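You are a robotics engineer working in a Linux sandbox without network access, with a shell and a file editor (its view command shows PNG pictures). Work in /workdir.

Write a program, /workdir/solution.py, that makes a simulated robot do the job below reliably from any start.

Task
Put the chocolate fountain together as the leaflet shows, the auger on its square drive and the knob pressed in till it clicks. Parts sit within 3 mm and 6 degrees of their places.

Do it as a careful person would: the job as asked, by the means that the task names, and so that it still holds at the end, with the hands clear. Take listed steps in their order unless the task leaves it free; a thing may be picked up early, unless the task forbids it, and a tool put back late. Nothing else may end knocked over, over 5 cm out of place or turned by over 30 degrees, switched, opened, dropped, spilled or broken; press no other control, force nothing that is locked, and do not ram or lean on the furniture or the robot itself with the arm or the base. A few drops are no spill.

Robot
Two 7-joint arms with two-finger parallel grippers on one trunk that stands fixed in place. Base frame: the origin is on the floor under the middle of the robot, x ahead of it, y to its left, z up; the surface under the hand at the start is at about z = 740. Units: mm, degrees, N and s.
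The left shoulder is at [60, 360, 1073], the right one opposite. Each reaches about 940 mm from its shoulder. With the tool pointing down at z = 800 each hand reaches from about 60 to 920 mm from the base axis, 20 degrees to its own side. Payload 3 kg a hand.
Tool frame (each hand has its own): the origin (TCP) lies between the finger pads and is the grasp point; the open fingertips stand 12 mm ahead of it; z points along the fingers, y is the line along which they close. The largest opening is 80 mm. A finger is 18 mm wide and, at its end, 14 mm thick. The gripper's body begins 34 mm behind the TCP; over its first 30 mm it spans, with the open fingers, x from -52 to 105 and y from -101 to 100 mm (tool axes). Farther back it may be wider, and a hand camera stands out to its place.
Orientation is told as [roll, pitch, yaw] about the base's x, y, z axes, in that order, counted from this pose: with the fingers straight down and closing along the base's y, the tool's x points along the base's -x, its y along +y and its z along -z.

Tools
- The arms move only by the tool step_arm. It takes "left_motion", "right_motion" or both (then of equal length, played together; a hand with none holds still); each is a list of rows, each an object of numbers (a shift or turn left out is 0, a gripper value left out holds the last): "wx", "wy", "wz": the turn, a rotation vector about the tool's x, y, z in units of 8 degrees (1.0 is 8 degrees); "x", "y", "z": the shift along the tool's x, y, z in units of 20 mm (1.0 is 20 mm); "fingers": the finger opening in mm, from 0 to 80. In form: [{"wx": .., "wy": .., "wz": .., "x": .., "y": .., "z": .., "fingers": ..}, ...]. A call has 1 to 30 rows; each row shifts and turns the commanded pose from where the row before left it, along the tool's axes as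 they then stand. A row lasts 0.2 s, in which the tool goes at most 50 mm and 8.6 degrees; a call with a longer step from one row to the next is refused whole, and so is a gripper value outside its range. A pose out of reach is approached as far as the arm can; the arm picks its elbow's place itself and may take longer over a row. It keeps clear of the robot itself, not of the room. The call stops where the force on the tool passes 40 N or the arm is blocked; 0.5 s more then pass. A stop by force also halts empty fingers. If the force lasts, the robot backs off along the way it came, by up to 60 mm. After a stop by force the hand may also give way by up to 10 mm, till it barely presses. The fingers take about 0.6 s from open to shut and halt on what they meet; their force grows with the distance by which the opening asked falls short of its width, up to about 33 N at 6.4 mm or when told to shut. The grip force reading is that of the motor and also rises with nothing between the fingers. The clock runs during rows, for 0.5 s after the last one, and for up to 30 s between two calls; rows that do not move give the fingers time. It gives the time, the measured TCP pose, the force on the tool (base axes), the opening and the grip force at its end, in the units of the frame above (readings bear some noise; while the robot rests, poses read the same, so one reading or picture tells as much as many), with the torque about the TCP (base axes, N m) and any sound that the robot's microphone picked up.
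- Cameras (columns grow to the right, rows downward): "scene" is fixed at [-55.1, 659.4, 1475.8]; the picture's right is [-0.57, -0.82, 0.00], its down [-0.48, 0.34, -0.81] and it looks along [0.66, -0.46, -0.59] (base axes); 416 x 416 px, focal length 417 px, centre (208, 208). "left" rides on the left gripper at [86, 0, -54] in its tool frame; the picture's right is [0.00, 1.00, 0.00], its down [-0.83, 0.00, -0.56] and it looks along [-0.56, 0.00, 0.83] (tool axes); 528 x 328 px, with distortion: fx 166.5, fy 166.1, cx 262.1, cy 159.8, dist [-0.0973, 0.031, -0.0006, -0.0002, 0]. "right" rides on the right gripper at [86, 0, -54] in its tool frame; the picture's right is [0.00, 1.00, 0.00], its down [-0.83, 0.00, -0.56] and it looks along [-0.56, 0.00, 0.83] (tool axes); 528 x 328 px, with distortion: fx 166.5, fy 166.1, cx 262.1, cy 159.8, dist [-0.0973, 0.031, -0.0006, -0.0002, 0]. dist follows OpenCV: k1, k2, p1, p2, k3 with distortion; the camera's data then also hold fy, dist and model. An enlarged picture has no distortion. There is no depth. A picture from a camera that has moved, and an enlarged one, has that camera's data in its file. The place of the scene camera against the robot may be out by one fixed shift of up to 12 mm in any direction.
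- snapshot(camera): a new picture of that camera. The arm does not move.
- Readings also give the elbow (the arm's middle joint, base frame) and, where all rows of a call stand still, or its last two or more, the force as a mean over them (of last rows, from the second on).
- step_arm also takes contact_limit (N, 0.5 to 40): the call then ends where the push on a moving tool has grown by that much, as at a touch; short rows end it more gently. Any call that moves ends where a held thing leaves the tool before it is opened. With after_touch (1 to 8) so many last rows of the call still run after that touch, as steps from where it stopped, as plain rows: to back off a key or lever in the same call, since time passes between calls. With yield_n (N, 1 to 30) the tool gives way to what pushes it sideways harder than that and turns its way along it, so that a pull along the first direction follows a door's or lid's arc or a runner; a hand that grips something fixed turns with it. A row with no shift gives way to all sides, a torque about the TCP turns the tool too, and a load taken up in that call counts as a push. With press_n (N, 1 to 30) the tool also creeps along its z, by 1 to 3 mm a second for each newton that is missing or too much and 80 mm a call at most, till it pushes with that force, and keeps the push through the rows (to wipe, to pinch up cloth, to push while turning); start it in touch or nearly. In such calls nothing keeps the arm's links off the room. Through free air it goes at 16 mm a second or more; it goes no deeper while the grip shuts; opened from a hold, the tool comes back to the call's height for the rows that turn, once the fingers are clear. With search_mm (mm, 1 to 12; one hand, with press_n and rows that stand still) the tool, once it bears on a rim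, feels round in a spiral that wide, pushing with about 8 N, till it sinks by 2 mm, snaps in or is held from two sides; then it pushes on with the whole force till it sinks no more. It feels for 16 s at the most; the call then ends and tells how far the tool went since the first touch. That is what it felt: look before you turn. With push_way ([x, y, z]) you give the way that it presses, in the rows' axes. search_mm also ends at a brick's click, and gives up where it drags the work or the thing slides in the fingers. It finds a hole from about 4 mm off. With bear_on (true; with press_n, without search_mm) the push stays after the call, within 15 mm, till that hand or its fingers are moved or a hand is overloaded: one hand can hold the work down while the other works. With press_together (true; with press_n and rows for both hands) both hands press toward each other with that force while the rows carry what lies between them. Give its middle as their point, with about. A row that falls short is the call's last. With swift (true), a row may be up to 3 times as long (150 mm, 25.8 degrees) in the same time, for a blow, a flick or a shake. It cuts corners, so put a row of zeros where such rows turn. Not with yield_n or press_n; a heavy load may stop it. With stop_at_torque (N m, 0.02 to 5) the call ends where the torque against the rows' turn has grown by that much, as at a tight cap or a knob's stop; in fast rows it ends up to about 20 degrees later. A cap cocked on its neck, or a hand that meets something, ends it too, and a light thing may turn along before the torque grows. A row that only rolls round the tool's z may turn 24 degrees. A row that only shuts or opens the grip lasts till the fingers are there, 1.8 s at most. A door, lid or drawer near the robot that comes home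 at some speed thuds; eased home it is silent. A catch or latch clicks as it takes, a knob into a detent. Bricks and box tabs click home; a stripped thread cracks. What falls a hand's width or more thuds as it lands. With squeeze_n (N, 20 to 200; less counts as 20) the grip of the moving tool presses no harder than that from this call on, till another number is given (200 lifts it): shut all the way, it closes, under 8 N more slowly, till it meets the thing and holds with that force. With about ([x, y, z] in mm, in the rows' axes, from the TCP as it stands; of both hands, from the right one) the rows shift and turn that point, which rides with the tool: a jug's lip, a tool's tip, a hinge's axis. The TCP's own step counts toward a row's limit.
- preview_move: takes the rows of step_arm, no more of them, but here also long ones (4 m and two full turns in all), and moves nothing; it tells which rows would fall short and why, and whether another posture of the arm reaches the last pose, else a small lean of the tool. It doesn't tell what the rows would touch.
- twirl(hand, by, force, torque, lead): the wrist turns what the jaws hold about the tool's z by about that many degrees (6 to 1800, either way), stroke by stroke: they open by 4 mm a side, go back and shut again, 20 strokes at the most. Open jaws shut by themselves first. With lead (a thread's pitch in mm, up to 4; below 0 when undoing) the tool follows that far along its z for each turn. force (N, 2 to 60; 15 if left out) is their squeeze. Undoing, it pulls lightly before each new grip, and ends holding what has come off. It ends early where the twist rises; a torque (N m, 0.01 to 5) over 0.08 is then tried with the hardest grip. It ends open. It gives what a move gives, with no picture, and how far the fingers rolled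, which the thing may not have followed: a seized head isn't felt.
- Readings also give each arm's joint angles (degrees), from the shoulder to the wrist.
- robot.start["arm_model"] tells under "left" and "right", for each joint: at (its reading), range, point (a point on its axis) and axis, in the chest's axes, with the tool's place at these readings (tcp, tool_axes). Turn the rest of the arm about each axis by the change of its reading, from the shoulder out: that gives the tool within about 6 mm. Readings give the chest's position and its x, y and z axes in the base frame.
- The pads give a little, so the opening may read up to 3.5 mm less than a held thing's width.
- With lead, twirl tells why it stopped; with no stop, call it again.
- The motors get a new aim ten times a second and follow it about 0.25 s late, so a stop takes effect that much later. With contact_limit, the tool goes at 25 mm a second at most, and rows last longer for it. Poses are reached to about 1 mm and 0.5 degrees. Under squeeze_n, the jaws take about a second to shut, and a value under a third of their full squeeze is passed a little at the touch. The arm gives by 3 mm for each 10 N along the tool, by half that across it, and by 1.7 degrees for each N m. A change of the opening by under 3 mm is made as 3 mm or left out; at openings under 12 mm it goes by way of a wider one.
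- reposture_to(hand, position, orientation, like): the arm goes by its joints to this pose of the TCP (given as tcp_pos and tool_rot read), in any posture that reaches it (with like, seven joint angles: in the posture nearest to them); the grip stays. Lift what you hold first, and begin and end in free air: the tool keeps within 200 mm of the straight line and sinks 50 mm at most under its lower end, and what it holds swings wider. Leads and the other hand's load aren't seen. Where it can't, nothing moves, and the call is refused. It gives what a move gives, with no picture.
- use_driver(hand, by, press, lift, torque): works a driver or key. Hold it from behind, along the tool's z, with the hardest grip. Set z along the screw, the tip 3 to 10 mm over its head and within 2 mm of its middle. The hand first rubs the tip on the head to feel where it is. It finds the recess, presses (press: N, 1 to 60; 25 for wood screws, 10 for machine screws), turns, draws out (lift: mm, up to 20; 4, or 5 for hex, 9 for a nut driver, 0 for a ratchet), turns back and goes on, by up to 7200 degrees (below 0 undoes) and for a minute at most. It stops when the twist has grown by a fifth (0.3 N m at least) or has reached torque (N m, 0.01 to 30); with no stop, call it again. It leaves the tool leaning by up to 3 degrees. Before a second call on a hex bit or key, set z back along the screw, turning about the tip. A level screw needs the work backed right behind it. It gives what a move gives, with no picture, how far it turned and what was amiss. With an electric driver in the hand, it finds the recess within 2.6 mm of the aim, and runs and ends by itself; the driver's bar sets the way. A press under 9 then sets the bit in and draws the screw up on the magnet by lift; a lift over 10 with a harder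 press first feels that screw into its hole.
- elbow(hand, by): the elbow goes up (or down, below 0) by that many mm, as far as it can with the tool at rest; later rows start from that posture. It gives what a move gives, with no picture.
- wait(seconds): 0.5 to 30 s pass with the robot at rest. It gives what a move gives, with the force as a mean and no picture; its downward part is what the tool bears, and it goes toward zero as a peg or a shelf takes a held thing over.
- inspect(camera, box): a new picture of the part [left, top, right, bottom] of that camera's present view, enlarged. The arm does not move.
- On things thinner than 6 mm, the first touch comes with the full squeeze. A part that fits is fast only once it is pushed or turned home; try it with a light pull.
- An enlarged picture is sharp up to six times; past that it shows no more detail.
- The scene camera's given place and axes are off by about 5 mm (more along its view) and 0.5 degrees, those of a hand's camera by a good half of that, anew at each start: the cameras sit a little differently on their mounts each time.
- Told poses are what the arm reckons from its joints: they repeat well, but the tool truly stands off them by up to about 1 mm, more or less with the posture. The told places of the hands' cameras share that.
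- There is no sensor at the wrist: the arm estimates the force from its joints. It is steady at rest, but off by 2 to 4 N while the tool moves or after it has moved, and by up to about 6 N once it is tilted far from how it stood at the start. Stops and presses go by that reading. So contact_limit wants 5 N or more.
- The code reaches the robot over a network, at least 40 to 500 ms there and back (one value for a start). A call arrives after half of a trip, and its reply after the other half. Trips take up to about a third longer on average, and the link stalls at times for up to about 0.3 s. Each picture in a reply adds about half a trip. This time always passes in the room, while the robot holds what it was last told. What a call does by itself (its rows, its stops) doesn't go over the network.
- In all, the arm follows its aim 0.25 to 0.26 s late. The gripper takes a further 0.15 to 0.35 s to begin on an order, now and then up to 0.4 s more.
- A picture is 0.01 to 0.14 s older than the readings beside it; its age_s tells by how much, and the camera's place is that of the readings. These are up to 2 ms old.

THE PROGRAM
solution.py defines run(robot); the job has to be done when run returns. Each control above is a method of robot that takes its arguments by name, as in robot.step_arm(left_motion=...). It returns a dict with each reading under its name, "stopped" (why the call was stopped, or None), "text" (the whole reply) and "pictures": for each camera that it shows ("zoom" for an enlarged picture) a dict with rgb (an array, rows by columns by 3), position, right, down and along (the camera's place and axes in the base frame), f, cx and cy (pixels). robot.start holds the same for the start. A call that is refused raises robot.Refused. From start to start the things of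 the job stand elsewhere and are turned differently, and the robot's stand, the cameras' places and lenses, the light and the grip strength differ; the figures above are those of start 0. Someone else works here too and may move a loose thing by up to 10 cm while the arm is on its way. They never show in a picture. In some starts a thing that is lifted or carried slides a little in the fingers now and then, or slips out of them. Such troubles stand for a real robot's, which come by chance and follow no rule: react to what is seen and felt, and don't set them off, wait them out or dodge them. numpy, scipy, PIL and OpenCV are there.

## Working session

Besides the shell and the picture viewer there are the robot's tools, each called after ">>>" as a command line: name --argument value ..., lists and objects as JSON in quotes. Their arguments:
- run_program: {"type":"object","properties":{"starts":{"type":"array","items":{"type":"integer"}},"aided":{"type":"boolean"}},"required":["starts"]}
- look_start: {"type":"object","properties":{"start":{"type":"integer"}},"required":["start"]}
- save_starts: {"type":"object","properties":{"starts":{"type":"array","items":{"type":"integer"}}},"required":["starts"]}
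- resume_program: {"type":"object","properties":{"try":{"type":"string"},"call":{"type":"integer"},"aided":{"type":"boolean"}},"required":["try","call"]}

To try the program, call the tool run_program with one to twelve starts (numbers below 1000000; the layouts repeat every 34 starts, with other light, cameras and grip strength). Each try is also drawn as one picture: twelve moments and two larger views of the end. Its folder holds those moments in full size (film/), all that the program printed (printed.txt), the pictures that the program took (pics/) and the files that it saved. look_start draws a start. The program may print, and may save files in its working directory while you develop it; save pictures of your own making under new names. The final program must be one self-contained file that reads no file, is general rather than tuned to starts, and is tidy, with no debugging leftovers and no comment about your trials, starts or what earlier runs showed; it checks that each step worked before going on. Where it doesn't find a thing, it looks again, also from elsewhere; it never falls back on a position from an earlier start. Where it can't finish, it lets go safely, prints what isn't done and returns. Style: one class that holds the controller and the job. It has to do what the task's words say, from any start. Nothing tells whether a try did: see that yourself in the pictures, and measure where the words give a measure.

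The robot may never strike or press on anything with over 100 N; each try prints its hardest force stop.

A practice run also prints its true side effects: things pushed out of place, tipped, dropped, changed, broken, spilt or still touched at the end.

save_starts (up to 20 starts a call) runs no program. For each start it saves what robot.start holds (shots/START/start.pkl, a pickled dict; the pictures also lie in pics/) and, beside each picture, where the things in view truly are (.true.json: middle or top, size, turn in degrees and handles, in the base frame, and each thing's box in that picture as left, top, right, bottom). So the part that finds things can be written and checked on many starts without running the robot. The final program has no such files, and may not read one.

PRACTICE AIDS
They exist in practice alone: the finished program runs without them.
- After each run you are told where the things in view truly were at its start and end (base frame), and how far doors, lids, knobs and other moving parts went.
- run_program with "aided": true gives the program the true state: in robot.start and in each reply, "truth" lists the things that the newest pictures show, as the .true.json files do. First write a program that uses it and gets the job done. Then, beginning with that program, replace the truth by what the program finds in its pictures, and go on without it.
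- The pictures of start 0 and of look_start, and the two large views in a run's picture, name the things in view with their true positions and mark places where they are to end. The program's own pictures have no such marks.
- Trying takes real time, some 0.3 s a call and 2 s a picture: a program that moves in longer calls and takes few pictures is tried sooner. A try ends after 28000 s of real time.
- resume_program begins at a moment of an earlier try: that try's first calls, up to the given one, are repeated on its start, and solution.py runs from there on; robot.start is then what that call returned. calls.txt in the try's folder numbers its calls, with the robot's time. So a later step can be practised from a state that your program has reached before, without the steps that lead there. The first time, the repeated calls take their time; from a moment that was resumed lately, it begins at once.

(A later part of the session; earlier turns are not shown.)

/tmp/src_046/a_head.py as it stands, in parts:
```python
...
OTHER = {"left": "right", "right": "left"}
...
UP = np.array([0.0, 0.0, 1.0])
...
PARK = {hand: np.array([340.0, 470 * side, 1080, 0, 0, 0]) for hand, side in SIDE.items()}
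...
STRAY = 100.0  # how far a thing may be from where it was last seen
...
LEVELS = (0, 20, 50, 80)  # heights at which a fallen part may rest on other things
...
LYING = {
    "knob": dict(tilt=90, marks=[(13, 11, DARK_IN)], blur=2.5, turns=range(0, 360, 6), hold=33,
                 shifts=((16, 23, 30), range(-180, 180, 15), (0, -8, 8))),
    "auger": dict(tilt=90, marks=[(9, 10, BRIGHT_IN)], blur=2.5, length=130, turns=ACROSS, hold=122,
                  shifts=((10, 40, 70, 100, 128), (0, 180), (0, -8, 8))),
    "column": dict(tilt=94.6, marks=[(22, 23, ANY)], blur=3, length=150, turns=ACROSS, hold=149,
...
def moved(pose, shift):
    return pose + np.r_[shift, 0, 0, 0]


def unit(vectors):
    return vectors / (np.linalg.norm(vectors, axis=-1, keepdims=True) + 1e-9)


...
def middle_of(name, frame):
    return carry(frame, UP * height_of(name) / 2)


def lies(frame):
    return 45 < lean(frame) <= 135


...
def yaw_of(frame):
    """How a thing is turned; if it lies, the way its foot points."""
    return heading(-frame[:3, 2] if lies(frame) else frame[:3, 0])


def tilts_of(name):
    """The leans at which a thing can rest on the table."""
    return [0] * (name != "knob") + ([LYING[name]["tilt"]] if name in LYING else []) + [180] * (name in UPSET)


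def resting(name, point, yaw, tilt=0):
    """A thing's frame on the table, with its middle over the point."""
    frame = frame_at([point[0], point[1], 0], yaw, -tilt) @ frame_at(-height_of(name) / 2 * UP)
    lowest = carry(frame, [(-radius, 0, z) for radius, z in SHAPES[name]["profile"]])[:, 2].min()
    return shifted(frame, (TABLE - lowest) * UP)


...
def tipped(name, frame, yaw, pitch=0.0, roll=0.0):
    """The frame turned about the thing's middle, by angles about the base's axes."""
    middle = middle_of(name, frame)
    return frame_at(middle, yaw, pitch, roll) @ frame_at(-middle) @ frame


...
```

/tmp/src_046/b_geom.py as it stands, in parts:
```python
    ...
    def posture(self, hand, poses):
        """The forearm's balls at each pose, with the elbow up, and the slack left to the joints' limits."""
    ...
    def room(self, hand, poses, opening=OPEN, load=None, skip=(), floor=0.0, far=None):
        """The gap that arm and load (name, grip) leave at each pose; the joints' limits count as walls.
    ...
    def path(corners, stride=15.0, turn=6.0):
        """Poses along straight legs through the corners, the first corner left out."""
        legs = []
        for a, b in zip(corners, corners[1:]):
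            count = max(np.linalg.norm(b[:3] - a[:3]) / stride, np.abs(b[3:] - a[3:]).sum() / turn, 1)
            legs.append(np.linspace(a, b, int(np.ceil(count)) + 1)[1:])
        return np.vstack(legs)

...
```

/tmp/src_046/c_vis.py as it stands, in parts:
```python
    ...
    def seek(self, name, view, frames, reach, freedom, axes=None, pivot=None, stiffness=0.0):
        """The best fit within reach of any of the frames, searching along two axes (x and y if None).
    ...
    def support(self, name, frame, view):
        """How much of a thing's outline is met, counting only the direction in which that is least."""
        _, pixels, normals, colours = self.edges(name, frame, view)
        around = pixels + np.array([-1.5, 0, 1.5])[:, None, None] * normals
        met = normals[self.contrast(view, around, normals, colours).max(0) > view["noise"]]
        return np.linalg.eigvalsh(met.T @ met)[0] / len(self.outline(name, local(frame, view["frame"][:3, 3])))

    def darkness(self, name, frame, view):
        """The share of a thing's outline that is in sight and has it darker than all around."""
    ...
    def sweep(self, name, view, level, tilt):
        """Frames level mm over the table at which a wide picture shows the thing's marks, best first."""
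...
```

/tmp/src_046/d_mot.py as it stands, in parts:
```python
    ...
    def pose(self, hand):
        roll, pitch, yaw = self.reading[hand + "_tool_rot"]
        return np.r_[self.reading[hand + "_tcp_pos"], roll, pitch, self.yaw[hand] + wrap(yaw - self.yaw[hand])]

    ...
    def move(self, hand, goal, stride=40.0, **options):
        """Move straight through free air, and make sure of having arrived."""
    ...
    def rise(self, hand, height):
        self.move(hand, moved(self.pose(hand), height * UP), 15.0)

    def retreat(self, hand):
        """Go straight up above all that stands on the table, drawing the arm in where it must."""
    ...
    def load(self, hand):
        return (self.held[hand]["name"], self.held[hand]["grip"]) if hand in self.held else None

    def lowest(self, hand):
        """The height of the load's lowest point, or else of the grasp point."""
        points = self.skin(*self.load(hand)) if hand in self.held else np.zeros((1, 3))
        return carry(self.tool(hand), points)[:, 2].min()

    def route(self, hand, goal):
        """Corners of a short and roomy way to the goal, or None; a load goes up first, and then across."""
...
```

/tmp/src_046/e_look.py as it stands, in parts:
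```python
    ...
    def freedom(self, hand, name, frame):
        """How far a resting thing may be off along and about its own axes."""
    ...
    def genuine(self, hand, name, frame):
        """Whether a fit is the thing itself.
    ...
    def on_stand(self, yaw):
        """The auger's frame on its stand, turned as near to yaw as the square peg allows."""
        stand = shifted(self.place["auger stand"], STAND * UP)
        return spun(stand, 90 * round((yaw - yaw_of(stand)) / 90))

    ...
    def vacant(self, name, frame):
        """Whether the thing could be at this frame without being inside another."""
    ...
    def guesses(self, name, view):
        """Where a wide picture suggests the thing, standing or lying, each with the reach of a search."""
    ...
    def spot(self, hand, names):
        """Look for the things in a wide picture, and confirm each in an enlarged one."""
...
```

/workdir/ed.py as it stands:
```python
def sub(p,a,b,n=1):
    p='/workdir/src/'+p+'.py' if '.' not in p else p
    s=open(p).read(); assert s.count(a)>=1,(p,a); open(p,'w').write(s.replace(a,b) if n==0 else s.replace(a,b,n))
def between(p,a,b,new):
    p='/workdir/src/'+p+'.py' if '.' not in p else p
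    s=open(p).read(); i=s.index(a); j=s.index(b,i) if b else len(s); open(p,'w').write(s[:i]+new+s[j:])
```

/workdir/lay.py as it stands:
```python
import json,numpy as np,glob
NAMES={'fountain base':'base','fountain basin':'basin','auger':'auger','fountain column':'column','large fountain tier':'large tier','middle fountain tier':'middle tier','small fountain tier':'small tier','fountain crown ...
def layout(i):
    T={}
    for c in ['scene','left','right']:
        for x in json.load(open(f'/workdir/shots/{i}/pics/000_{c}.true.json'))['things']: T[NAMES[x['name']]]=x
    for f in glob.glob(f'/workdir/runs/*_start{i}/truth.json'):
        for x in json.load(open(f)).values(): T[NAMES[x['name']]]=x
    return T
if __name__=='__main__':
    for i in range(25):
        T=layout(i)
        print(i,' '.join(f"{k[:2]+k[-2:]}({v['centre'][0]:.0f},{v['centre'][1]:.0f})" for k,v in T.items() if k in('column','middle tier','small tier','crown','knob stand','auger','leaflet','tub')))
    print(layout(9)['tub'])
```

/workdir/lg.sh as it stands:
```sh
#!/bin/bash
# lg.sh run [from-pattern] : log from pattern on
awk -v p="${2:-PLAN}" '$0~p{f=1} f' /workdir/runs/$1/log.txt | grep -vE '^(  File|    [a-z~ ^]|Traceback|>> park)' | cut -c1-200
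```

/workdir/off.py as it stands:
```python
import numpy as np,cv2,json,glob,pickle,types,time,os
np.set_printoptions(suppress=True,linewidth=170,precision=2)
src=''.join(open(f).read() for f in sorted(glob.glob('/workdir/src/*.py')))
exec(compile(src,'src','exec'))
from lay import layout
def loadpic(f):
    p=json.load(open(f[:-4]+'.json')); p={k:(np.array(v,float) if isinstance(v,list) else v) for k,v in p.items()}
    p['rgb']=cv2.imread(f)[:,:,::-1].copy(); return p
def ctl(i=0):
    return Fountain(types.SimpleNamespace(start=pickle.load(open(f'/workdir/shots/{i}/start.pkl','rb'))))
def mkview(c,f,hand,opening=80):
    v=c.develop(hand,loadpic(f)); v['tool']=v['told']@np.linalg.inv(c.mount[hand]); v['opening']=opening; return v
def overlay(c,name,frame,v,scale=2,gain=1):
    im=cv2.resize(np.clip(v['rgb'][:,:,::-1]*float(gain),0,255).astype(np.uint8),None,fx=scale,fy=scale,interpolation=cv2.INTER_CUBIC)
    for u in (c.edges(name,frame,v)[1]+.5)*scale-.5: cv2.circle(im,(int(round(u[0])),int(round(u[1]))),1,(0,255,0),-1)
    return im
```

View /tmp/m.png

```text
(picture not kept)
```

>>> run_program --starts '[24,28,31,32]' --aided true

```text
start 24: the program ran to its end; ended at 548 s after 311 calls; force stops 0; side effects: none; picture: runs/048_start24/film.png
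truly, at the start (base frame, mm): fountain base middle [604.0, 14.0, 778.0], turned -96.0 degrees; fountain basin middle [611.0, 336.0, 757.0], turned 79.0 degrees; auger middle [753.0, 98.0, 837.0], turned -82.0 degrees; fountain column middle [780.0, -3.0, 824.0], turned 106.0 degrees; large fountain tier middle [598.0, -234.0, 756.0], turned -175.0 degrees; middle fountain tier middle [941.0, -264.0, 756.0], turned -14.0 degrees; small fountain tier middle [744.0, -132.0, 756.0], turned 1.0 degrees; fountain crown middle [774.0, 193.0, 753.0], turned 92.0 degrees; crown knob middle [562.0, 144.0, 751.0], turned 84.0 degrees; auger stand middle [753.0, 98.0, 761.0], turned -82.0 degrees; knob stand middle [765.0, 345.0, 750.0], turned -90.0 degrees
truly, at the end (base frame, mm): fountain base middle [604.0, 14.0, 778.0], turned -96.0 degrees; fountain basin middle [604.0, 13.0, 807.0], turned 49.0 degrees; auger middle [604.0, 14.0, 869.0], turned -96.0 degrees; fountain column middle [603.0, 13.0, 878.0], turned 110.0 degrees; large fountain tier middle [603.0, 13.0, 850.0], turned -160.0 degrees; middle fountain tier middle [603.0, 13.0, 888.0], turned 79.0 degrees; small fountain tier middle [604.0, 13.0, 924.0], turned 18.0 degrees; fountain crown middle [604.0, 13.0, 966.0], turned 122.0 degrees; crown knob middle [339.0, 197.0, 751.0], turned -110.0 degrees
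Trouble: the column slipped out of the fingers
Trouble: the middle tier slipped out of the fingers
Trouble: the knob slipped out of the fingers
Trouble: no free way for the right arm
Trouble: no free way for the right arm
Trouble: no free way for the right arm
Trouble: no free way for the right arm
Trouble: no free way for the right arm
Trouble: no free way for the right arm
Trouble: no free way for the right arm
Trouble: no free way for the right arm
Trouble: no free way for the right arm
Trouble: no free way for the right arm
Trouble: no free way for the right arm
Trouble: no free way for the right arm
Not done: knob not in place.
clock 548 calls 311 cpu 101 stack 8 click False

start 28: the program ran to its end; ended at 324 s after 206 calls; force stops 0; side effects: none; picture: runs/048_start28/film.png
truly, at the start (base frame, mm): fountain base middle [659.0, 21.0, 778.0], turned 70.0 degrees; fountain basin middle [548.0, 257.0, 757.0], turned -172.0 degrees; auger middle [793.0, 268.0, 837.0], turned -93.0 degrees; fountain column middle [853.0, -118.0, 824.0], turned -80.0 degrees; large fountain tier middle [615.0, -187.0, 756.0], turned 174.0 degrees; middle fountain tier middle [894.0, -304.0, 756.0], turned -46.0 degrees; small fountain tier middle [540.0, -383.0, 756.0], turned 43.0 degrees; fountain crown middle [857.0, -10.0, 753.0], turned 89.0 degrees; crown knob middle [694.0, 399.0, 751.0], turned -91.0 degrees; auger stand middle [793.0, 268.0, 761.0], turned -93.0 degrees; knob stand middle [815.0, 395.0, 750.0], turned -90.0 degrees
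truly, at the end (base frame, mm): fountain base middle [659.0, 21.0, 778.0], turned 70.0 degrees; fountain basin middle [660.0, 21.0, 807.0], turned 173.0 degrees; auger middle [659.0, 21.0, 869.0], turned -110.0 degrees; fountain column middle [659.0, 20.0, 878.0], turned -110.0 degrees; large fountain tier middle [659.0, 21.0, 850.0], turned 162.0 degrees; middle fountain tier middle [659.0, 21.0, 888.0], turned 44.0 degrees; small fountain tier middle [660.0, 20.0, 924.0], turned -3.0 degrees; fountain crown middle [857.0, -10.0, 753.0], turned 89.0 degrees; crown knob middle [694.0, 399.0, 751.0], turned -91.0 degrees
Trouble: no room to take the crown
Trouble: no room to take the crown
Trouble: no room to take the crown
Trouble: no room to take the crown
Trouble: no room to take the crown
Trouble: no room to take the crown
Trouble: no room to take the crown
Trouble: no room to take the crown
Trouble: no room to take the crown
Trouble: no room to take the crown
Not done: crown, knob not in place.
clock 324 calls 206 cpu 51 stack 7 click False

start 31: the program ran to its end; ended at 457 s after 242 calls; force stops 0; side effects: none; picture: runs/048_start31/film.png
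truly, at the start (base frame, mm): fountain base middle [630.0, 33.0, 778.0], turned -99.0 degrees; fountain basin middle [493.0, 292.0, 757.0], turned 170.0 degrees; auger middle [787.0, 134.0, 837.0], turned -98.0 degrees; fountain column middle [776.0, -107.0, 824.0], turned 67.0 degrees; large fountain tier middle [492.0, -208.0, 756.0], turned 108.0 degrees; middle fountain tier middle [921.0, -129.0, 756.0], turned 127.0 degrees; small fountain tier middle [766.0, -299.0, 756.0], turned -154.0 degrees; fountain crown middle [797.0, 232.0, 753.0], turned -79.0 degrees; crown knob middle [797.0, 17.0, 751.0], turned -82.0 degrees; auger stand middle [787.0, 134.0, 761.0], turned -98.0 degrees; knob stand middle [765.0, 345.0, 750.0], turned -90.0 degrees; leaflet middle [954.0, 270.0, 873.0], turned -90.0 degrees
truly, at the end (base frame, mm): fountain base middle [630.0, 33.0, 778.0], turned -99.0 degrees; fountain basin middle [630.0, 32.0, 807.0], turned -160.0 degrees; auger middle [631.0, 33.0, 869.0], turned -98.0 degrees; fountain column middle [631.0, 32.0, 878.0], turned 82.0 degrees; large fountain tier middle [631.0, 32.0, 850.0], turned 137.0 degrees; middle fountain tier middle [631.0, 32.0, 888.0], turned -128.0 degrees; small fountain tier middle [631.0, 32.0, 924.0], turned -123.0 degrees; fountain crown middle [630.0, 32.0, 966.0], turned -154.0 degrees; crown knob middle [797.0, 17.0, 751.0], turned -82.0 degrees
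Trouble: no room to take the knob
Trouble: no room to take the knob
Trouble: no room to take the knob
Trouble: no room to take the knob
Trouble: no room to take the knob
Trouble: no room to take the knob
Trouble: no room to take the knob
Trouble: no room to take the knob
Trouble: no room to take the knob
Trouble: no room to take the knob
Not done: knob not in place.
clock 457 calls 242 cpu 131 stack 8 click False

start 32: the program ran to its end; ended at 490 s after 286 calls; force stops 0; side effects: none; picture: runs/048_start32/film.png
truly, at the start (base frame, mm): fountain base middle [650.0, 36.0, 778.0], turned 1.0 degrees; fountain basin middle [591.0, 306.0, 757.0], turned -145.0 degrees; auger middle [783.0, 179.0, 837.0], turned -82.0 degrees; fountain column middle [794.0, -415.0, 824.0], turned -112.0 degrees; large fountain tier middle [575.0, -194.0, 756.0], turned -83.0 degrees; middle fountain tier middle [799.0, -160.0, 756.0], turned -76.0 degrees; small fountain tier middle [546.0, -412.0, 756.0], turned 167.0 degrees; fountain crown middle [845.0, 5.0, 753.0], turned -63.0 degrees; crown knob middle [810.0, 396.0, 751.0], turned -7.0 degrees; auger stand middle [783.0, 179.0, 761.0], turned -82.0 degrees; knob stand middle [807.0, 353.0, 750.0], turned -94.0 degrees
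truly, at the end (base frame, mm): fountain base middle [650.0, 36.0, 778.0], turned 1.0 degrees; fountain basin middle [650.0, 36.0, 807.0], turned -175.0 degrees; auger middle [650.0, 36.0, 869.0], turned -89.0 degrees; fountain column middle [650.0, 36.0, 878.0], turned -83.0 degrees; large fountain tier middle [650.0, 36.0, 850.0], turned -65.0 degrees; middle fountain tier middle [650.0, 37.0, 888.0], turned -92.0 degrees; small fountain tier middle [650.0, 36.0, 924.0], turned 125.0 degrees; fountain crown middle [650.0, 37.0, 966.0], turned -19.0 degrees; crown knob middle [810.0, 396.0, 751.0], turned -7.0 degrees
Trouble: the middle tier slipped out of the fingers
Trouble: the middle tier slipped out of the fingers
Trouble: the small tier slipped out of the fingers
Trouble: no room to take the knob
Trouble: no room to take the knob
Trouble: no room to take the knob
Trouble: no room to take the knob
Trouble: no room to take the knob
Trouble: no room to take the knob
Trouble: no room to take the knob
Trouble: no room to take the knob
Trouble: no room to take the knob
Trouble: no room to take the knob
Not done: knob not in place.
clock 490 calls 286 cpu 128 stack 8 click False
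```

```bash
cd /workdir; ./lg.sh 048_start24 'fit knob' | head -90 | cut -c1-190
```

```text
>> fit knob
   #260 t447 l n13 [ 486.2  130.6 1024. ] [ 0.1 20.8 27.2] F [0.5 0.4 1.3] w 80.1 J [ 27   0  -5 125  17  70  42] dE [0 0 0]  
   #261 t450 l n13 [563.2 144.3 822.2] [ 0.2 42.  84.6] F [-0.7 -1.1  0.5] w 80.1 J [ 17  27  -2 125  70  46  41] dE [-2 -6  0]  
  #262 seek knob l q0.86 [564.7 164.6 751. ] lean 90.0 yaw 83.9 d [ 3.5 40.8 -0. ] truth d[ 0.6  1.2 -0. ] yaw 84.0 tilt 90 1.4s
PLAN knob left [562.7 145.7 756.9   0.   42.   83.9] merit 12 gap 20 22
>> pick
   #263 t454 l n3 [563.  144.2 822.3] [ 0.2 42.  84.5] F [-0.6 -1.2  0.6] w 40.0 J [ 17  26  -2 125  70  46  41] dE [-2 -6  0]  
   #264 t455 l n4 [562.2 145.8 787. ] [ 0.2 42.  84. ] F [ 0.5 -0.5  0.1] w 40.0 J [ 18  32  -3 123  72  46  37] dE [-2 -8  0]  
  #265 seek knob l q0.73 [564.8 164.9 751. ] lean 90.0 yaw 83.7 d [ 4.3 39.  -0. ] truth d[ 0.7  1.5 -0. ] yaw 84.0 tilt 90 0.8s
   #266 t459 l n9 [563.2 145.  756.7] [ 0.2 41.9 84. ] F [ 0.4 -1.8  0.7] w 40.0 J [ 17  36  -2 121  74  45  34] dE [-2 -6  1] {'contact_limit': 8} 
   #267 t460 l n2 [563.1 146.3 757. ] [ 0.2 41.9 84. ] F [ 0.9 -2.2  0.5] w 40.0 J [ 17  36  -2 121  74  45  34] dE [-2 -6  0]  
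   #268 t462 l n3 [563.  146.2 757.1] [-0.5 41.8 83.6] F [ 1.  -2.   0.8] w 20.9 J [ 17  36  -2 121  75  44  34] dE [-1 -6  0]  
   #269 t464 l n6 [563.2 146.4 797.1] [-0.5 41.9 83.6] F [ 0.4 -1.  -0.9] w 20.9 J [ 18  30  -3 124  72  46  38] dE [-2 -7  0]  
>> set_down left
   #270 t470 l n10 [483.1 173.1 866.5] [ 0.2 42.3 24.1] F [-0.3 -0.6 -0.9] w 20.9 J [ 19  23  -5 120  27  75  22] dE [-2 -9  0]  
   #271 t473 l n10 [399.7 199.2 807.1] [ -0.6  41.8 -36.4] F [ 0.1  0.4 -0.3] w 20.9 J [ 29  24  -2 130  -5  68  -5] dE [-1 -3  0]  
   #272 t474 l n3 [400.9 199.7 783. ] [ -0.6  41.8 -36.4] F [-0.7  0.4 -0.3] w 20.9 J [ 29  28  -2 129  -5  65  -5] dE [-2 -4  0]  
   #273 t477 l n13 [400.5 199.3 756.8] [ -0.6  41.9 -36.4] F [-1.5  0.5  1.7] w 20.9 J [ 29  31  -1 128  -5  62  -4] dE [-2 -3  0] {'contact_limit': 6} STOP stopped in row 11  the force on t
   #274 t479 l n3 [400.5 199.3 756.8] [ -0.6  41.9 -36.4] F [-1.4  0.4  1.6] w 33.0 J [ 29  31  -1 128  -5  62  -4] dE [-2 -3  0]  
   #275 t481 l n4 [400.6 199.5 801.8] [ -0.5  41.6 -36.4] F [-0.2  1.2 -0.4] w 33.0 J [ 29  25  -1 130  -5  67  -5] dE [-1 -2  0]  
   #276 t483 l n3 [400.6 199.5 801.7] [ -0.5  41.7 -36.4] F [-0.4  1.3 -0.5] w 80.1 J [ 29  25  -1 130  -5  67  -5] dE [-1 -2  0]  
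   #277 t486 l n13 [ 339.4  471.  1079.7] [ 0.  -0.1  0.1] F [1.2 0.6 0.4] w 80.1 J [  0 -50 -20 158 -16  71  -7] dE [-29  94 -13]  
   #278 t487 l n0 [ 339.5  470.8 1079.6] [ 0.  -0.1  0. ] ELBOW J [ -6 -49 -14 158 -11  70 -11] dE [-22  67  -6] 
   #279 t491 r n15 [ 361.7 -128.8  951.1] [ 0.  22.5 71.9] F [-0.1  1.4  2.1] w 80.1 J [ 29  -7  14 144 -10  63 -24] dE [-6  7  0]  
   #280 t495 r n15 [385.1 209.7 821.9] [  0.   45.2 143.8] F [-0.6  2.1  1.8] w 80.1 J [ 57  49  18  88 -59  76 -41] dE [ 42 -14  -6]  
  #281 seek knob r q0.69 [415.1 189.2 751. ] lean 90.0 yaw -36.2 d [ 31. -22.   0.] truth d[ 0.4 -0.2  0. ] yaw 54.0 tilt 90 1.3s
PLAN knob right [385.1 211.2 756.8   0.   45.  143.8] merit 31 gap 16 22
>> pick
   #282 t498 r n3 [385.3 209.6 822.1] [  0.   45.2 143.8] F [-0.5  2.2  1.8] w 40.0 J [ 57  49  18  88 -59  76 -41] dE [ 41 -15  -6]  
   #283 t500 r n4 [385.3 211.8 787.2] [ -0.1  45.2 143.8] F [-1.4  1.2  1.7] w 40.0 J [ 58  53  17  85 -60  75 -40] dE [ 41 -15  -6]  
  #284 seek knob r q0.76 [415.1 189.1 751. ] lean 90.0 yaw -36.0 d [ 31.4 -23.2   0. ] truth d[ 0.3 -0.4  0. ] yaw 54.0 tilt 90 0.5s
   #285 t503 r n9 [385.2 211.2 756.1] [ -0.1  44.7 143.8] F [0.9 1.6 0.7] w 40.0 J [ 58  57  16  84 -60  73 -39] dE [ 39 -15  -6] {'contact_limit': 8} 
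   #286 t505 r n3 [385.2 211.2 756. ] [ -0.1  44.7 143.8] F [0.9 1.6 0.7] w 20.6 J [ 58  57  16  84 -60  73 -39] dE [ 39 -15  -6]  
   #287 t507 r n6 [384.8 211.2 796.1] [ -0.1  44.7 143.8] F [-0.4  1.3  0.8] w 0.0 J [ 57  52  17  86 -59  74 -40] dE [ 40 -15  -6]  STOP stopped in row 6 ( the held thing left the tool; the
   #288 t508 r n3 [384.8 211.2 796.1] [ -0.1  44.7 143.8] F [-0.4  1.3  0.7] w 33.0 J [ 57  52  17  86 -59  74 -40] dE [ 40 -15  -6]  
   #289 t510 r n4 [384.8 211.  841.3] [ -0.1  44.7 143.8] F [-1.4  1.2  0.7] w 33.0 J [ 57  47  18  88 -58  76 -42] dE [ 41 -14  -6]  
   #290 t512 r n3 [384.7 211.  841.2] [ -0.1  44.7 143.8] F [-1.4  1.2  0.8] w 80.1 J [ 57  47  18  88 -58  76 -42] dE [ 41 -14  -6]  
!! pick the knob slipped out of the fingers
>> fit knob
   #291 t514 r n9 [ 384.9  210.9 1020.2] [ -0.1  44.7 143.8] F [-0.2  0.2  2.3] w 80.1 J [ 56  32  21  87 -52  87 -54] dE [34 -9 -4]  
  #293 seek knob r q0.68 [320.6 203.2 751. ] lean 90.0 yaw 160.7 d [-5.9  9.8 -0. ] truth d[-0.  -0.2 -0. ] yaw -110.0 tilt 90 1.1s
  #294 seek knob r q0.45 [852.5 271.8 771. ] lean 90.0 yaw -83.1 d [ 20.  -15.6  -0. ] truth d[511.1  94.2  20. ] yaw -110.0 tilt 90 0.8s
  #295 seek knob r q0.56 [325.3 203.6 771. ] lean 90.0 yaw 160.4 d [-3.2  8.2 -0. ] truth d[ 4.7  0.1 20. ] yaw -110.0 tilt 90 1.3s
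  #296 seek knob r q0.60 [813.5 304.9 801. ] lean 90.0 yaw 100.4 d [19.  25.5  0. ] truth d[478.   88.7  50. ] yaw -110.0 tilt 90 0.8s
  #297 seek knob r q0.50 [332.4 203.4 801. ] lean 90.0 yaw 161.7 d [-0.1  8.  -0. ] truth d[12.   0.3 50. ] yaw -110.0 tilt 90 1.6s
  #298 seek knob r q0.49 [776.2 259.7 831. ] lean 90.0 yaw -88.7 d [ 19.7 -17.8   0. ] truth d[436.7  82.1  80. ] yaw -110.0 tilt 90 0.9s
  #299 seek knob r q0.36 [340.9 205.2 831. ] lean 90.0 yaw 152.2 d [4.4 7.8 0. ] truth d[19.1 -0.9 80. ] yaw -110.0 tilt 90 2.0s
>> survey
   #300 t527 r n2 [ 384.9  210.9 1019.9] [ -0.1  44.7 143.8] F [-0.2  0.3  2.3] w 80.1 J [ 56  32  21  87 -52  87 -54] dE [34 -9 -4]  
!! park no free way for the right arm
>> fit knob
   #301 t529 r n2 [ 384.9  210.9 1019.9] [ -0.1  44.7 143.8] F [-0.2  0.3  2.3] w 80.1 J [ 56  32  21  87 -52  87 -54] dE [34 -9 -4]  
!! park no free way for the right arm
>> fit knob
   #302 t531 r n2 [ 384.9  210.9 1019.9] [ -0.1  44.7 143.8] F [-0.2  0.3  2.2] w 80.1 J [ 56  32  21  87 -52  87 -54] dE [34 -9 -4]  
!! park no free way for the right arm
>> fit knob
   #303 t533 r n2 [ 384.9  210.9 1019.9] [ -0.1  44.7 143.8] F [-0.2  0.3  2.2] w 80.1 J [ 56  32  21  87 -52  87 -54] dE [34 -9 -4]  
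!! park no free way for the right arm
>> fit knob
   #304 t535 r n2 [ 384.9  210.9 1019.9] [ -0.1  44.7 143.8] F [-0.2  0.3  2.2] w 80.1 J [ 56  32  21  87 -52  87 -54] dE [34 -9 -4]  
!! park no free way for the right arm
>> fit knob
   #305 t537 r n2 [ 384.8  210.9 1021. ] [ -0.1  44.7 143.8] F [-0.7  0.5  2. ] w 80.1 J [ 56  32  21  87 -52  87 -54] dE [34 -9 -4]  
!! park no free way for the right arm
>> fit knob
   #306 t539 r n2 [ 384.8  210.9 1020.9] [ -0.1  44.7 143.8] F [-0.7  0.5  2. ] w 80.1 J [ 56  32  21  87 -52  87 -54] dE [34 -9 -4]  
!! park no free way for the right arm
>> fit knob
   #307 t541 r n2 [ 384.8  210.9 1020.9] [ -0.1  44.7 143.8] F [-0.7  0.5  2. ] w 80.1 J [ 56  32  21  87 -52  87 -54] dE [34 -9 -4]  
!! park no free way for the right arm
>> fit knob
   #308 t543 r n2 [ 384.8  210.9 1020.9] [ -0.1  44.7 143.8] F [-0.7  0.4  2. ] w 80.1 J [ 56  32  21  87 -52  87 -54] dE [34 -9 -4]  
!! park no free way for the right arm
   #309 t545 r n2 [ 384.8  210.9 1020.9] [ -0.1  44.7 143.8] F [-0.7  0.4  2. ] w 80.1 J [ 56  32  21  87 -52  87 -54] dE [34 -9 -4]  
!! park no free way for the right arm
   #310 t546 r n2 [ 384.8  210.9 1020.9] [ -0.1  44.7 143.8] F [-0.7  0.4  2.1] w 80.1 J [ 56  32  21  87 -52  87 -54] dE [34 -9 -4]  
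!! park no free way for the right arm
   #311 t548 r n2 [ 384.8  210.9 1020.9] [ -0.1  44.7 143.8] F [-0.7  0.4  2.1] w 80.1 J [ 56  32  21  87 -52  87 -54] dE [34 -9 -4]  
!! park no free way for the right arm
```

```bash
cd /workdir && python3 - <<'E'
from off import *
for i in (24,28,31,32):
    S=pickle.load(open(f'runs/048_start{i}/log.pkl','rb'))
    print(i,S['state']['lost'],{n:(F[:3,3].round().tolist(),round(float(yaw_of(F)))) for n,F in S['state']['place'].items() if n not in S['state']['stack'][1:]})
E
```

```text
24 {'tub'} {'base': ([603.0, 13.0, 741.0], 83), 'auger stand': ([752.0, 98.0, 740.0], 8), 'leaflet': ([850.0, 274.0, 740.0], 1), 'knob stand': ([765.0, 345.0, 740.0], 90), 'knob': ([321.0, 203.0, 751.0], 161)}
28 {'tub'} {'leaflet': ([901.0, 323.0, 740.0], 1), 'base': ([658.0, 20.0, 741.0], 71), 'auger stand': ([794.0, 268.0, 740.0], 87), 'knob stand': ([818.0, 397.0, 740.0], 90), 'crown': ([859.0, -10.0, 740.0], 0), 'knob': ([694.0, 380.0, 751.0], -91)}
31 set() {'base': ([630.0, 32.0, 740.0], 83), 'auger stand': ([786.0, 134.0, 740.0], 172), 'knob': ([802.0, -3.0, 751.0], -83), 'leaflet': ([853.0, 274.0, 740.0], -1), 'knob stand': ([766.0, 346.0, 740.0], 0), 'tub': ([973.0, -599.0, 740.0], 0)}
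32 set() {'base': ([649.0, 36.0, 741.0], 1), 'leaflet': ([855.0, 271.0, 740.0], 0), 'auger stand': ([784.0, 179.0, 740.0], 98), 'knob stand': ([808.0, 352.0, 740.0], 86), 'knob': ([830.0, 393.0, 751.0], -7), 'tub': ([972.0, -599.0, 740.0], 0)}
```

```bash
cd /workdir && cat > t_24.py <<'E'
from off import *
S=pickle.load(open('runs/048_start24/log.pkl','rb'))['state']
c=ctl(24); c.__dict__.update(S)
r=dict(c.reading); r['right_tcp_pos']=[384.8,210.9,1020.9]; r['right_tool_rot']=[0,44.7,143.8]; r['left_tcp_pos']=[339.5,470.8,1079.6]; r['left_tool_rot']=[0,0,0]
c.reading=r; c.yaw['right']=143.8
for z in (757,822,900,960,1020):
    p=np.array([384.8,210.9,z,0,44.7,143.8]); print(z,c.room('right',p,far=c.pose('left')),c.posture('right',p)[1])
P=c.path([c.pose('right'),PARK['right']]); print(c.room('right',P,far=c.pose('left')).round()); print(c.posture('right',P)[1].round())
print(c.route('right',PARK['right']))
# knob in 046
for f in ('294_zoom',):
    v=mkview(c,f'runs/046_start24/pics/{f}.png','right')
    g=resting('knob',[407,212],54-90,90); c.place['knob']=g; c.lost=set()
    for gy in (54-90,54+90):
        g=resting('knob',[407,212],gy,90)
        F,q=c.seek('knob',v,[tipped('knob',g,t) for t in LYING['knob']['turns']],10,c.freedom('right','knob',g))
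        c.proof['knob']=dict(v,quality=q); print(q,middle_of('knob',F),yaw_of(F),c.darkness('knob',F,v),c.support('knob',F,v),c.genuine('right','knob',F))
    cv2.imwrite('/tmp/m.png',overlay(c,'knob',F,v,2,2))
v=mkview(c,'runs/046_start24/pics/296_right.png','right'); c.lost={'knob'}
print([middle_of('knob',F).round() for F in c.sweep('knob',v,0,90)][:10])
E
python3 t_24.py
```

```text
757 [0.5] [42.99]
822 [48.] [48.87]
900 [39.32] [51.92]
960 [21.14] [51.17]
1020 [-22.76] [47.72]
[-25. -25. -23. -19. -13.  -5.   5.  16.  29.  42.  42.  42.  42.  42.  42.  42.  42.  42.  42.  42.  42.  42.  42.  42.  42.  42.  42.  42.  42.  42.  42.  42.  42.
  42.  42.  42.  42.  42.  42.  42.  42.  42.  42.  42.  42.  42.]
[51. 54. 58. 61. 65. 65. 65. 65. 65. 66. 66. 66. 67. 67. 67. 68. 68. 69. 69. 68. 68. 67. 67. 67. 66. 66. 65. 65. 65. 62. 59. 55. 52. 49. 47. 44. 42. 40. 39. 38. 37. 36.
 36. 36. 36. 36.]
None
0.7 [407.86 212.18 751.01] -35.782679303451594 0.93 0.4412452049481787 True
0.71 [407.86 212.19 751.01] -35.79494637377902 0.93 0.4412379794687282 True
[array([996., 319., 751.]), array([930., 451., 751.]), array([882., 311., 751.]), array([1016.,  215.,  751.]), array([1016.,  163.,  751.]), array([992., 429., 751.]), array([684., -65., 751.]), array([268., 107., 751.]), array([638., -11., 751.]), array([708.,  79., 751.])]
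```

```bash
cd /workdir && cat >> t_24.py <<'E'
L=c.sweep('knob',v,0,90)
print([(k,middle_of('knob',F).round()[:2].tolist(),bool(c.vacant('knob',F))) for k,F in enumerate(L) if c.vacant('knob',F) and abs(F[1,3]-v['frame'][1,3])<290][:12])
cv2.imwrite('/tmp/m.png',cv2.resize(v['rgb'][150:250,200:310,::-1],None,fx=6,fy=6,interpolation=cv2.INTER_CUBIC))
E
python3 t_24.py | tail -1; grep -n "def \|^# ----\|    # ----" src/*.py | awk -F: '{printf "%s:%s:%s\n",$1,$2,$3}' | sed 's/src\///; s/(self.*//; s/    def //' | tr '\n' ' '
```

```text
[(6, [684.0, -65.0], True), (7, [268.0, 107.0], True), (9, [708.0, 79.0], True), (12, [728.0, 27.0], True), (13, [624.0, -57.0], True), (22, [412.0, 209.0], True), (23, [576.0, -87.0], True), (26, [770.0, 149.0], True), (28, [836.0, 113.0], True), (31, [378.0, 469.0], True), (32, [408.0, 391.0], True), (35, [444.0, 395.0], True)]
a_head.py:48:def tier_shape(bore, rim) a_head.py:58:def stand_shape(half, height) a_head.py:159:def frame_at(point, yaw=0.0, pitch=0.0, roll=0.0) a_head.py:166:def tool_frames(poses) a_head.py:174:def tool_frame(pose) a_head.py:178:def carry(frame, points) a_head.py:184:def local(frame, points) a_head.py:188:def shifted(frame, shift) a_head.py:192:def moved(pose, shift) a_head.py:196:def unit(vectors) a_head.py:200:def wrap(angle, period=360.0) a_head.py:204:def heading(vector) a_head.py:208:def lean(frame) a_head.py:212:def radius_of(name) a_head.py:216:def height_of(name) a_head.py:220:def middle_of(name, frame) a_head.py:224:def lies(frame) a_head.py:228:def upset(frame) a_head.py:232:def from_inside(name, frame) a_head.py:236:def yaw_of(frame) a_head.py:241:def tilts_of(name) a_head.py:246:def resting(name, point, yaw, tilt=0) a_head.py:253:def spun(frame, turn) a_head.py:258:def swung(grip, swing) a_head.py:263:def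 tipped(name, frame, yaw, pitch=0.0, roll=0.0) a_head.py:269:def settled(name, frame) a_head.py:277:__init__ b_geom.py:1:    # ---- solids and free room ---- b_geom.py:3:field b_geom.py:14:distance b_geom.py:26:hand_balls(opening) b_geom.py:38:skin(name, frame) b_geom.py:48:posture b_geom.py:74:arm_balls b_geom.py:79:room b_geom.py:107:path(corners, stride=15.0, turn=6.0) b_geom.py:115:azimuth b_geom.py:118:pose_for c_vis.py:1:    # ---- pictures ---- c_vis.py:4:camera_frame(picture) c_vis.py:11:project(view, points) c_vis.py:23:develop c_vis.py:34:wide_view c_vis.py:37:close_view c_vis.py:51:outline c_vis.py:53:    edge(points, outward, colour) c_vis.py:65:    spokes(turn) c_vis.py:88:silhouette c_vis.py:97:in_sight c_vis.py:115:solids c_vis.py:132:edges c_vis.py:146:contrast(view, pixels, normals, colours) c_vis.py:155:scan c_vis.py:165:refine c_vis.py:198:seek c_vis.py:203:    merit(fit) c_vis.py:221:support c_vis.py:228:darkness c_vis.py:240:sweep d_mot.py:1:    # ---- readings and moves ---- d_mot.py:3:pose d_mot.py:7:tool d_mot.py:10:opening d_mot.py:13:command d_mot.py:26:let_go d_mot.py:44:fingers d_mot.py:47:glide d_mot.py:61:move d_mot.py:72:settle d_mot.py:82:rise d_mot.py:85:retreat d_mot.py:95:load d_mot.py:98:lowest d_mot.py:103:route d_mot.py:108:    gaps(poses) d_mot.py:144:travel d_mot.py:156:raise_elbow d_mot.py:166:contorted d_mot.py:170:park e_look.py:1:    # ---- finding things ---- e_look.py:3:lens_at e_look.py:9:measure e_look.py:22:sight e_look.py:34:locate e_look.py:41:freedom e_look.py:50:genuine e_look.py:73:pile e_look.py:78:keep e_look.py:92:on_stand e_look.py:97:astray e_look.py:101:restack e_look.py:106:level e_look.py:109:vacant e_look.py:122:guesses e_look.py:133:spot e_look.py:149:spot_leaflet e_look.py:158:survey e_look.py:179:find_again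 e_look.py:192:misgiving e_look.py:196:vantage e_look.py:209:calibrate e_look.py:214:    misses(x) e_look.py:246:find_drive f_plan.py:1:    # ---- planning a grip ---- f_plan.py:3:grips f_plan.py:32:best_pick f_plan.py:49:strain f_plan.py:54:best_put f_plan.py:71:seat f_plan.py:74:plan f_plan.py:88:plan_shift f_plan.py:96:free_spot g_job.py:1:    # ---- taking a part ---- g_job.py:3:approach g_job.py:15:follow g_job.py:26:pick g_job.py:51:hold g_job.py:57:regard g_job.py:71:set_down g_job.py:79:let_down g_job.py:84:hand_over g_job.py:89:    taking(tier, back) g_job.py:112:shift g_job.py:122:fetch g_job.py:136:    # ---- putting it on ---- g_job.py:138:peek g_job.py:157:seated_pose g_job.py:165:height g_job.py:170:put g_job.py:196:lower g_job.py:213:check h_top.py:1:push_off h_top.py:27:press_knob h_top.py:47:    # ---- the job ---- h_top.py:49:active h_top.py:53:prepare h_top.py:61:fit h_top.py:78:withdraw h_top.py:86:attempt h_top.py:97:build 
```

View /tmp/m.png

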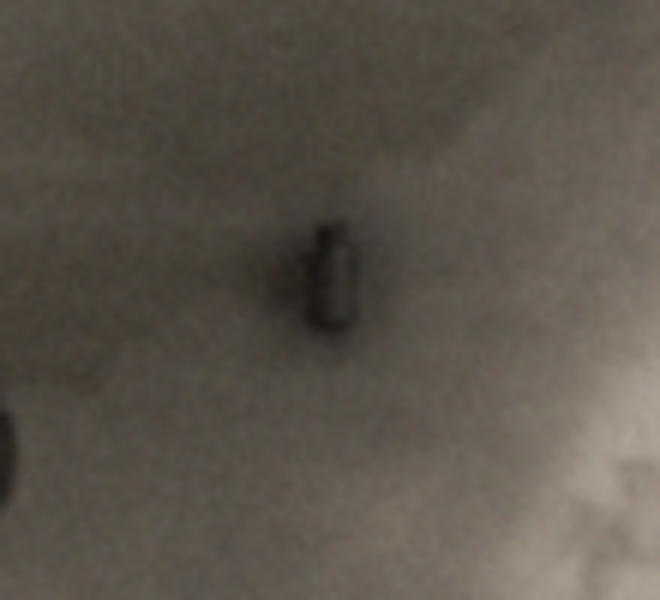

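```bash
cd /workdir && python3 - <<'E'
from ed import *
between('d_mot','    def retreat(self','    def load(self','''    def retreat(self, hand):
        """Go straight up above all that stands on the table, drawing the arm in where it must."""
        pose = self.pose(hand)
        inward = unit(np.r_[self.shoulder[hand][:2] - pose[:2], 0])
        for pull in range(0, 200, 20):
            goal = moved(pose, max(1020 - self.lowest(hand), 0) * UP + pull * inward)
            if self.room(hand, goal, skip=self.place, far=self.pose(OTHER[hand]))[0] > 3:
                return self.move(hand, goal, 25.0)
        return self.rise(hand, 50)

''')
between('e_look','    def guesses(self','    def spot(self','''    def guesses(self, name, view):
        """Where a wide picture suggests the thing, each with the reach of a search; near its last place first."""
        if name == "auger":
            yield self.on_stand(0), 5
        tilts = tilts_of(name)[:None if self.calibrated else 1]
        for level, tilt in itertools.product(LEVELS if name in self.fallen else [self.level(name)], tilts):
            frames = [frame for frame in self.sweep(name, view, level, tilt)
                      if abs(frame[1, 3] - view["frame"][1, 3]) < 290 and self.vacant(name, frame)]
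            near = [k for k, frame in enumerate(frames) if name in self.place and not level
                    and np.linalg.norm(middle_of(name, frame) - middle_of(name, self.place[name])) < 1.2 * STRAY]
            for k in dict.fromkeys([*near[:2], *range(len(frames))[:4 if tilt and not level else 2]]):
                yield frames[k], 35 if lies(frames[k]) and "length" in LYING[name] else 16

''')
E
cat > mklay.py <<'E'
# gathers full layouts (truth + perceived leaflet/stands/tub) into lays.pkl
from off import *
out={}
for i in range(34):
    T=layout(i); L={n:(t['centre'][0],t['centre'][1],t['yaw']) for n,t in T.items()}
    if 'leaflet' in L: L['leaflet']=(L['leaflet'][0]-96,L['leaflet'][1],0)
    if 'auger stand' not in L: L['auger stand']=L['auger']
    for f in sorted(glob.glob('/workdir/runs/*/log.pkl'))[::-1]:
        if all(n in L for n in ('leaflet','knob stand','tub')): break
        if int(f.split('start')[-1].split('/')[0])%34==i and int(f.split('/')[-2][:3])>=28:
            P=pickle.load(open(f,'rb'))['state']['place']
            for n in ('leaflet','knob stand','tub'):
                if n not in L and n in P: L[n]=(round(P[n][0,3]),round(P[n][1,3]),round(float(yaw_of(P[n]))))
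    out[i]=L
    print(i,' '.join(f"{n[:2]+n[-2:]}({L[n][0]:.0f},{L[n][1]:.0f})" if n in L else n+'?' for n in ('leaflet','tub','knob stand','knob','crown','auger stand','base','basin','column')))
pickle.dump(out,open('lays.pkl','wb'))
E
python3 mklay.py
```

```text
0 leet(845,361) tuub(979,-550) knnd(765,395) knob(748,486) crwn(791,-1) aund(789,203) base(611,76) bain(594,356) comn(779,-116)
1 leet(853,183) tub? knnd(727,299) knob(782,340) crwn(655,163) aund(750,35) base(651,-120) bain(467,127) comn(803,-180)
2 leet(848,308) tuub(971,-599) knnd(765,345) knob(785,268) crwn(677,370) aund(761,181) base(534,6) bain(602,213) comn(872,-72)
3 leet(855,234) tub? knnd(765,295) knob(690,106) crwn(761,186) aund(785,87) base(672,-72) bain(542,156) comn(825,-138)
4 leet(858,220) tub? knnd(765,295) knob(770,393) crwn(782,-35) aund(763,132) base(549,24) bain(579,285) comn(833,-310)
5 leet(858,270) tub? knnd(765,345) knob(773,423) crwn(830,-74) aund(701,182) base(557,-4) bain(498,243) comn(724,18)
6 leet(908,220) tub? knnd(815,295) knob(818,342) crwn(828,204) aund(844,14) base(694,-59) bain(584,173) comn(727,-213)
7 leet(858,320) tuub(973,-551) knnd(765,395) knob(724,227) crwn(804,309) aund(796,169) base(646,41) bain(530,282) comn(761,-112)
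8 leet(851,284) tuub(976,-601) knnd(765,345) knob(661,344) crwn(716,230) aund(788,130) base(559,0) bain(575,217) comn(744,25)
9 leet(858,370) tuub(975,-500) knnd(765,445) knob(811,363) crwn(802,96) aund(721,195) base(503,128) bain(611,380) comn(615,-211)
10 leet(858,220) tub? knnd(765,295) knob(704,202) crwn(797,206) aund(769,93) base(630,-70) bain(501,187) comn(773,-95)
11 leet(858,370) tuub(975,-500) knnd(679,489) knob(713,544) crwn(725,334) aund(793,232) base(513,119) bain(470,372) comn(670,247)
12 leet(849,434) tuub(975,-400) knnd(765,545) knob(802,230) crwn(774,164) aund(702,264) base(546,214) bain(481,459) comn(932,123)
13 leet(900,220) tub? knnd(815,295) knob(671,82) crwn(793,437) aund(771,51) base(581,-47) bain(643,255) comn(858,-73)
14 leet(860,268) tub? knnd(770,385) knob(785,439) crwn(760,-35) aund(783,138) base(612,-2) bain(622,206) comn(755,-128)
15 leet(851,232) tub? knnd(765,295) knob(689,294) crwn(778,-65) aund(769,141) base(591,-51) bain(594,157) comn(892,-157)
16 leet(859,366) tuub(976,-500) knnd(765,445) knob(712,173) crwn(839,60) aund(764,307) base(560,143) bain(530,391) comn(727,97)
17 leet(851,372) tuub(973,-502) knnd(765,445) knob(824,310) crwn(774,19) aund(794,192) base(610,110) bain(561,361) comn(874,60)
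18 leet(849,282) tuub(971,-600) knnd(765,345) knob(793,401) crwn(793,263) aund(778,108) base(626,1) bain(578,277) comn(741,-160)
19 leet(854,293) tuub(969,-598) knnd(765,345) knob(651,364) crwn(668,219) aund(774,90) base(570,34) bain(487,251) comn(781,-144)
20 leet(858,220) tub? knnd(791,275) knob(754,239) crwn(787,-107) aund(786,94) base(603,-47) bain(537,196) comn(857,-370)
21 leet(853,320) tuub(975,-549) knnd(765,395) knob(764,341) crwn(797,39) aund(783,196) base(606,65) bain(610,305) comn(865,-54)
22 leet(858,220) tub? knnd(765,295) knob(817,367) crwn(668,127) aund(794,72) base(636,-37) bain(571,294) comn(742,-176)
23 leet(902,215) tub? knnd(760,298) knob(763,253) crwn(821,144) aund(720,168) base(601,-90) bain(540,191) comn(798,-441)
24 leet(850,274) tub? knnd(765,345) knob(562,144) crwn(774,193) aund(753,98) base(604,14) bain(611,336) comn(780,-3)
25 leet(858,370) tub? knnd(692,411) knob(683,350) crwn(811,362) aund(724,248) base(617,88) bain(512,365) comn(784,-9)
26 leaflet? tub? knnd(781,402) knob(775,456) crwn(793,282) aund(780,143) base(612,52) bain(600,285) comn(778,-27)
27 leet(858,320) tub? knnd(770,405) knob(767,456) crwn(761,307) aund(781,184) base(527,-36) bain(558,264) comn(675,-5)
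28 leet(901,323) tub? knnd(815,395) knob(694,399) crwn(857,-10) aund(793,268) base(659,21) bain(548,257) comn(853,-118)
29 leet(854,282) tub? knnd(765,345) knob(699,363) crwn(788,246) aund(795,155) base(582,3) bain(628,227) comn(781,-213)
30 leaflet? tub? knob stand? knob(829,421) crwn(757,261) aund(771,114) base(578,177) bain(466,398) comn(820,-7)
31 leet(858,270) tuub(973,-599) knnd(765,345) knob(797,17) crwn(797,232) aund(787,134) base(630,33) bain(493,292) comn(776,-107)
32 leet(855,271) tuub(972,-599) knnd(807,353) knob(810,396) crwn(845,5) aund(783,179) base(650,36) bain(591,306) comn(794,-415)
33 leaflet? tub? knnd(815,395) knob(837,279) crwn(820,58) aund(810,177) base(639,44) bain(620,347) comn(831,-83)
```

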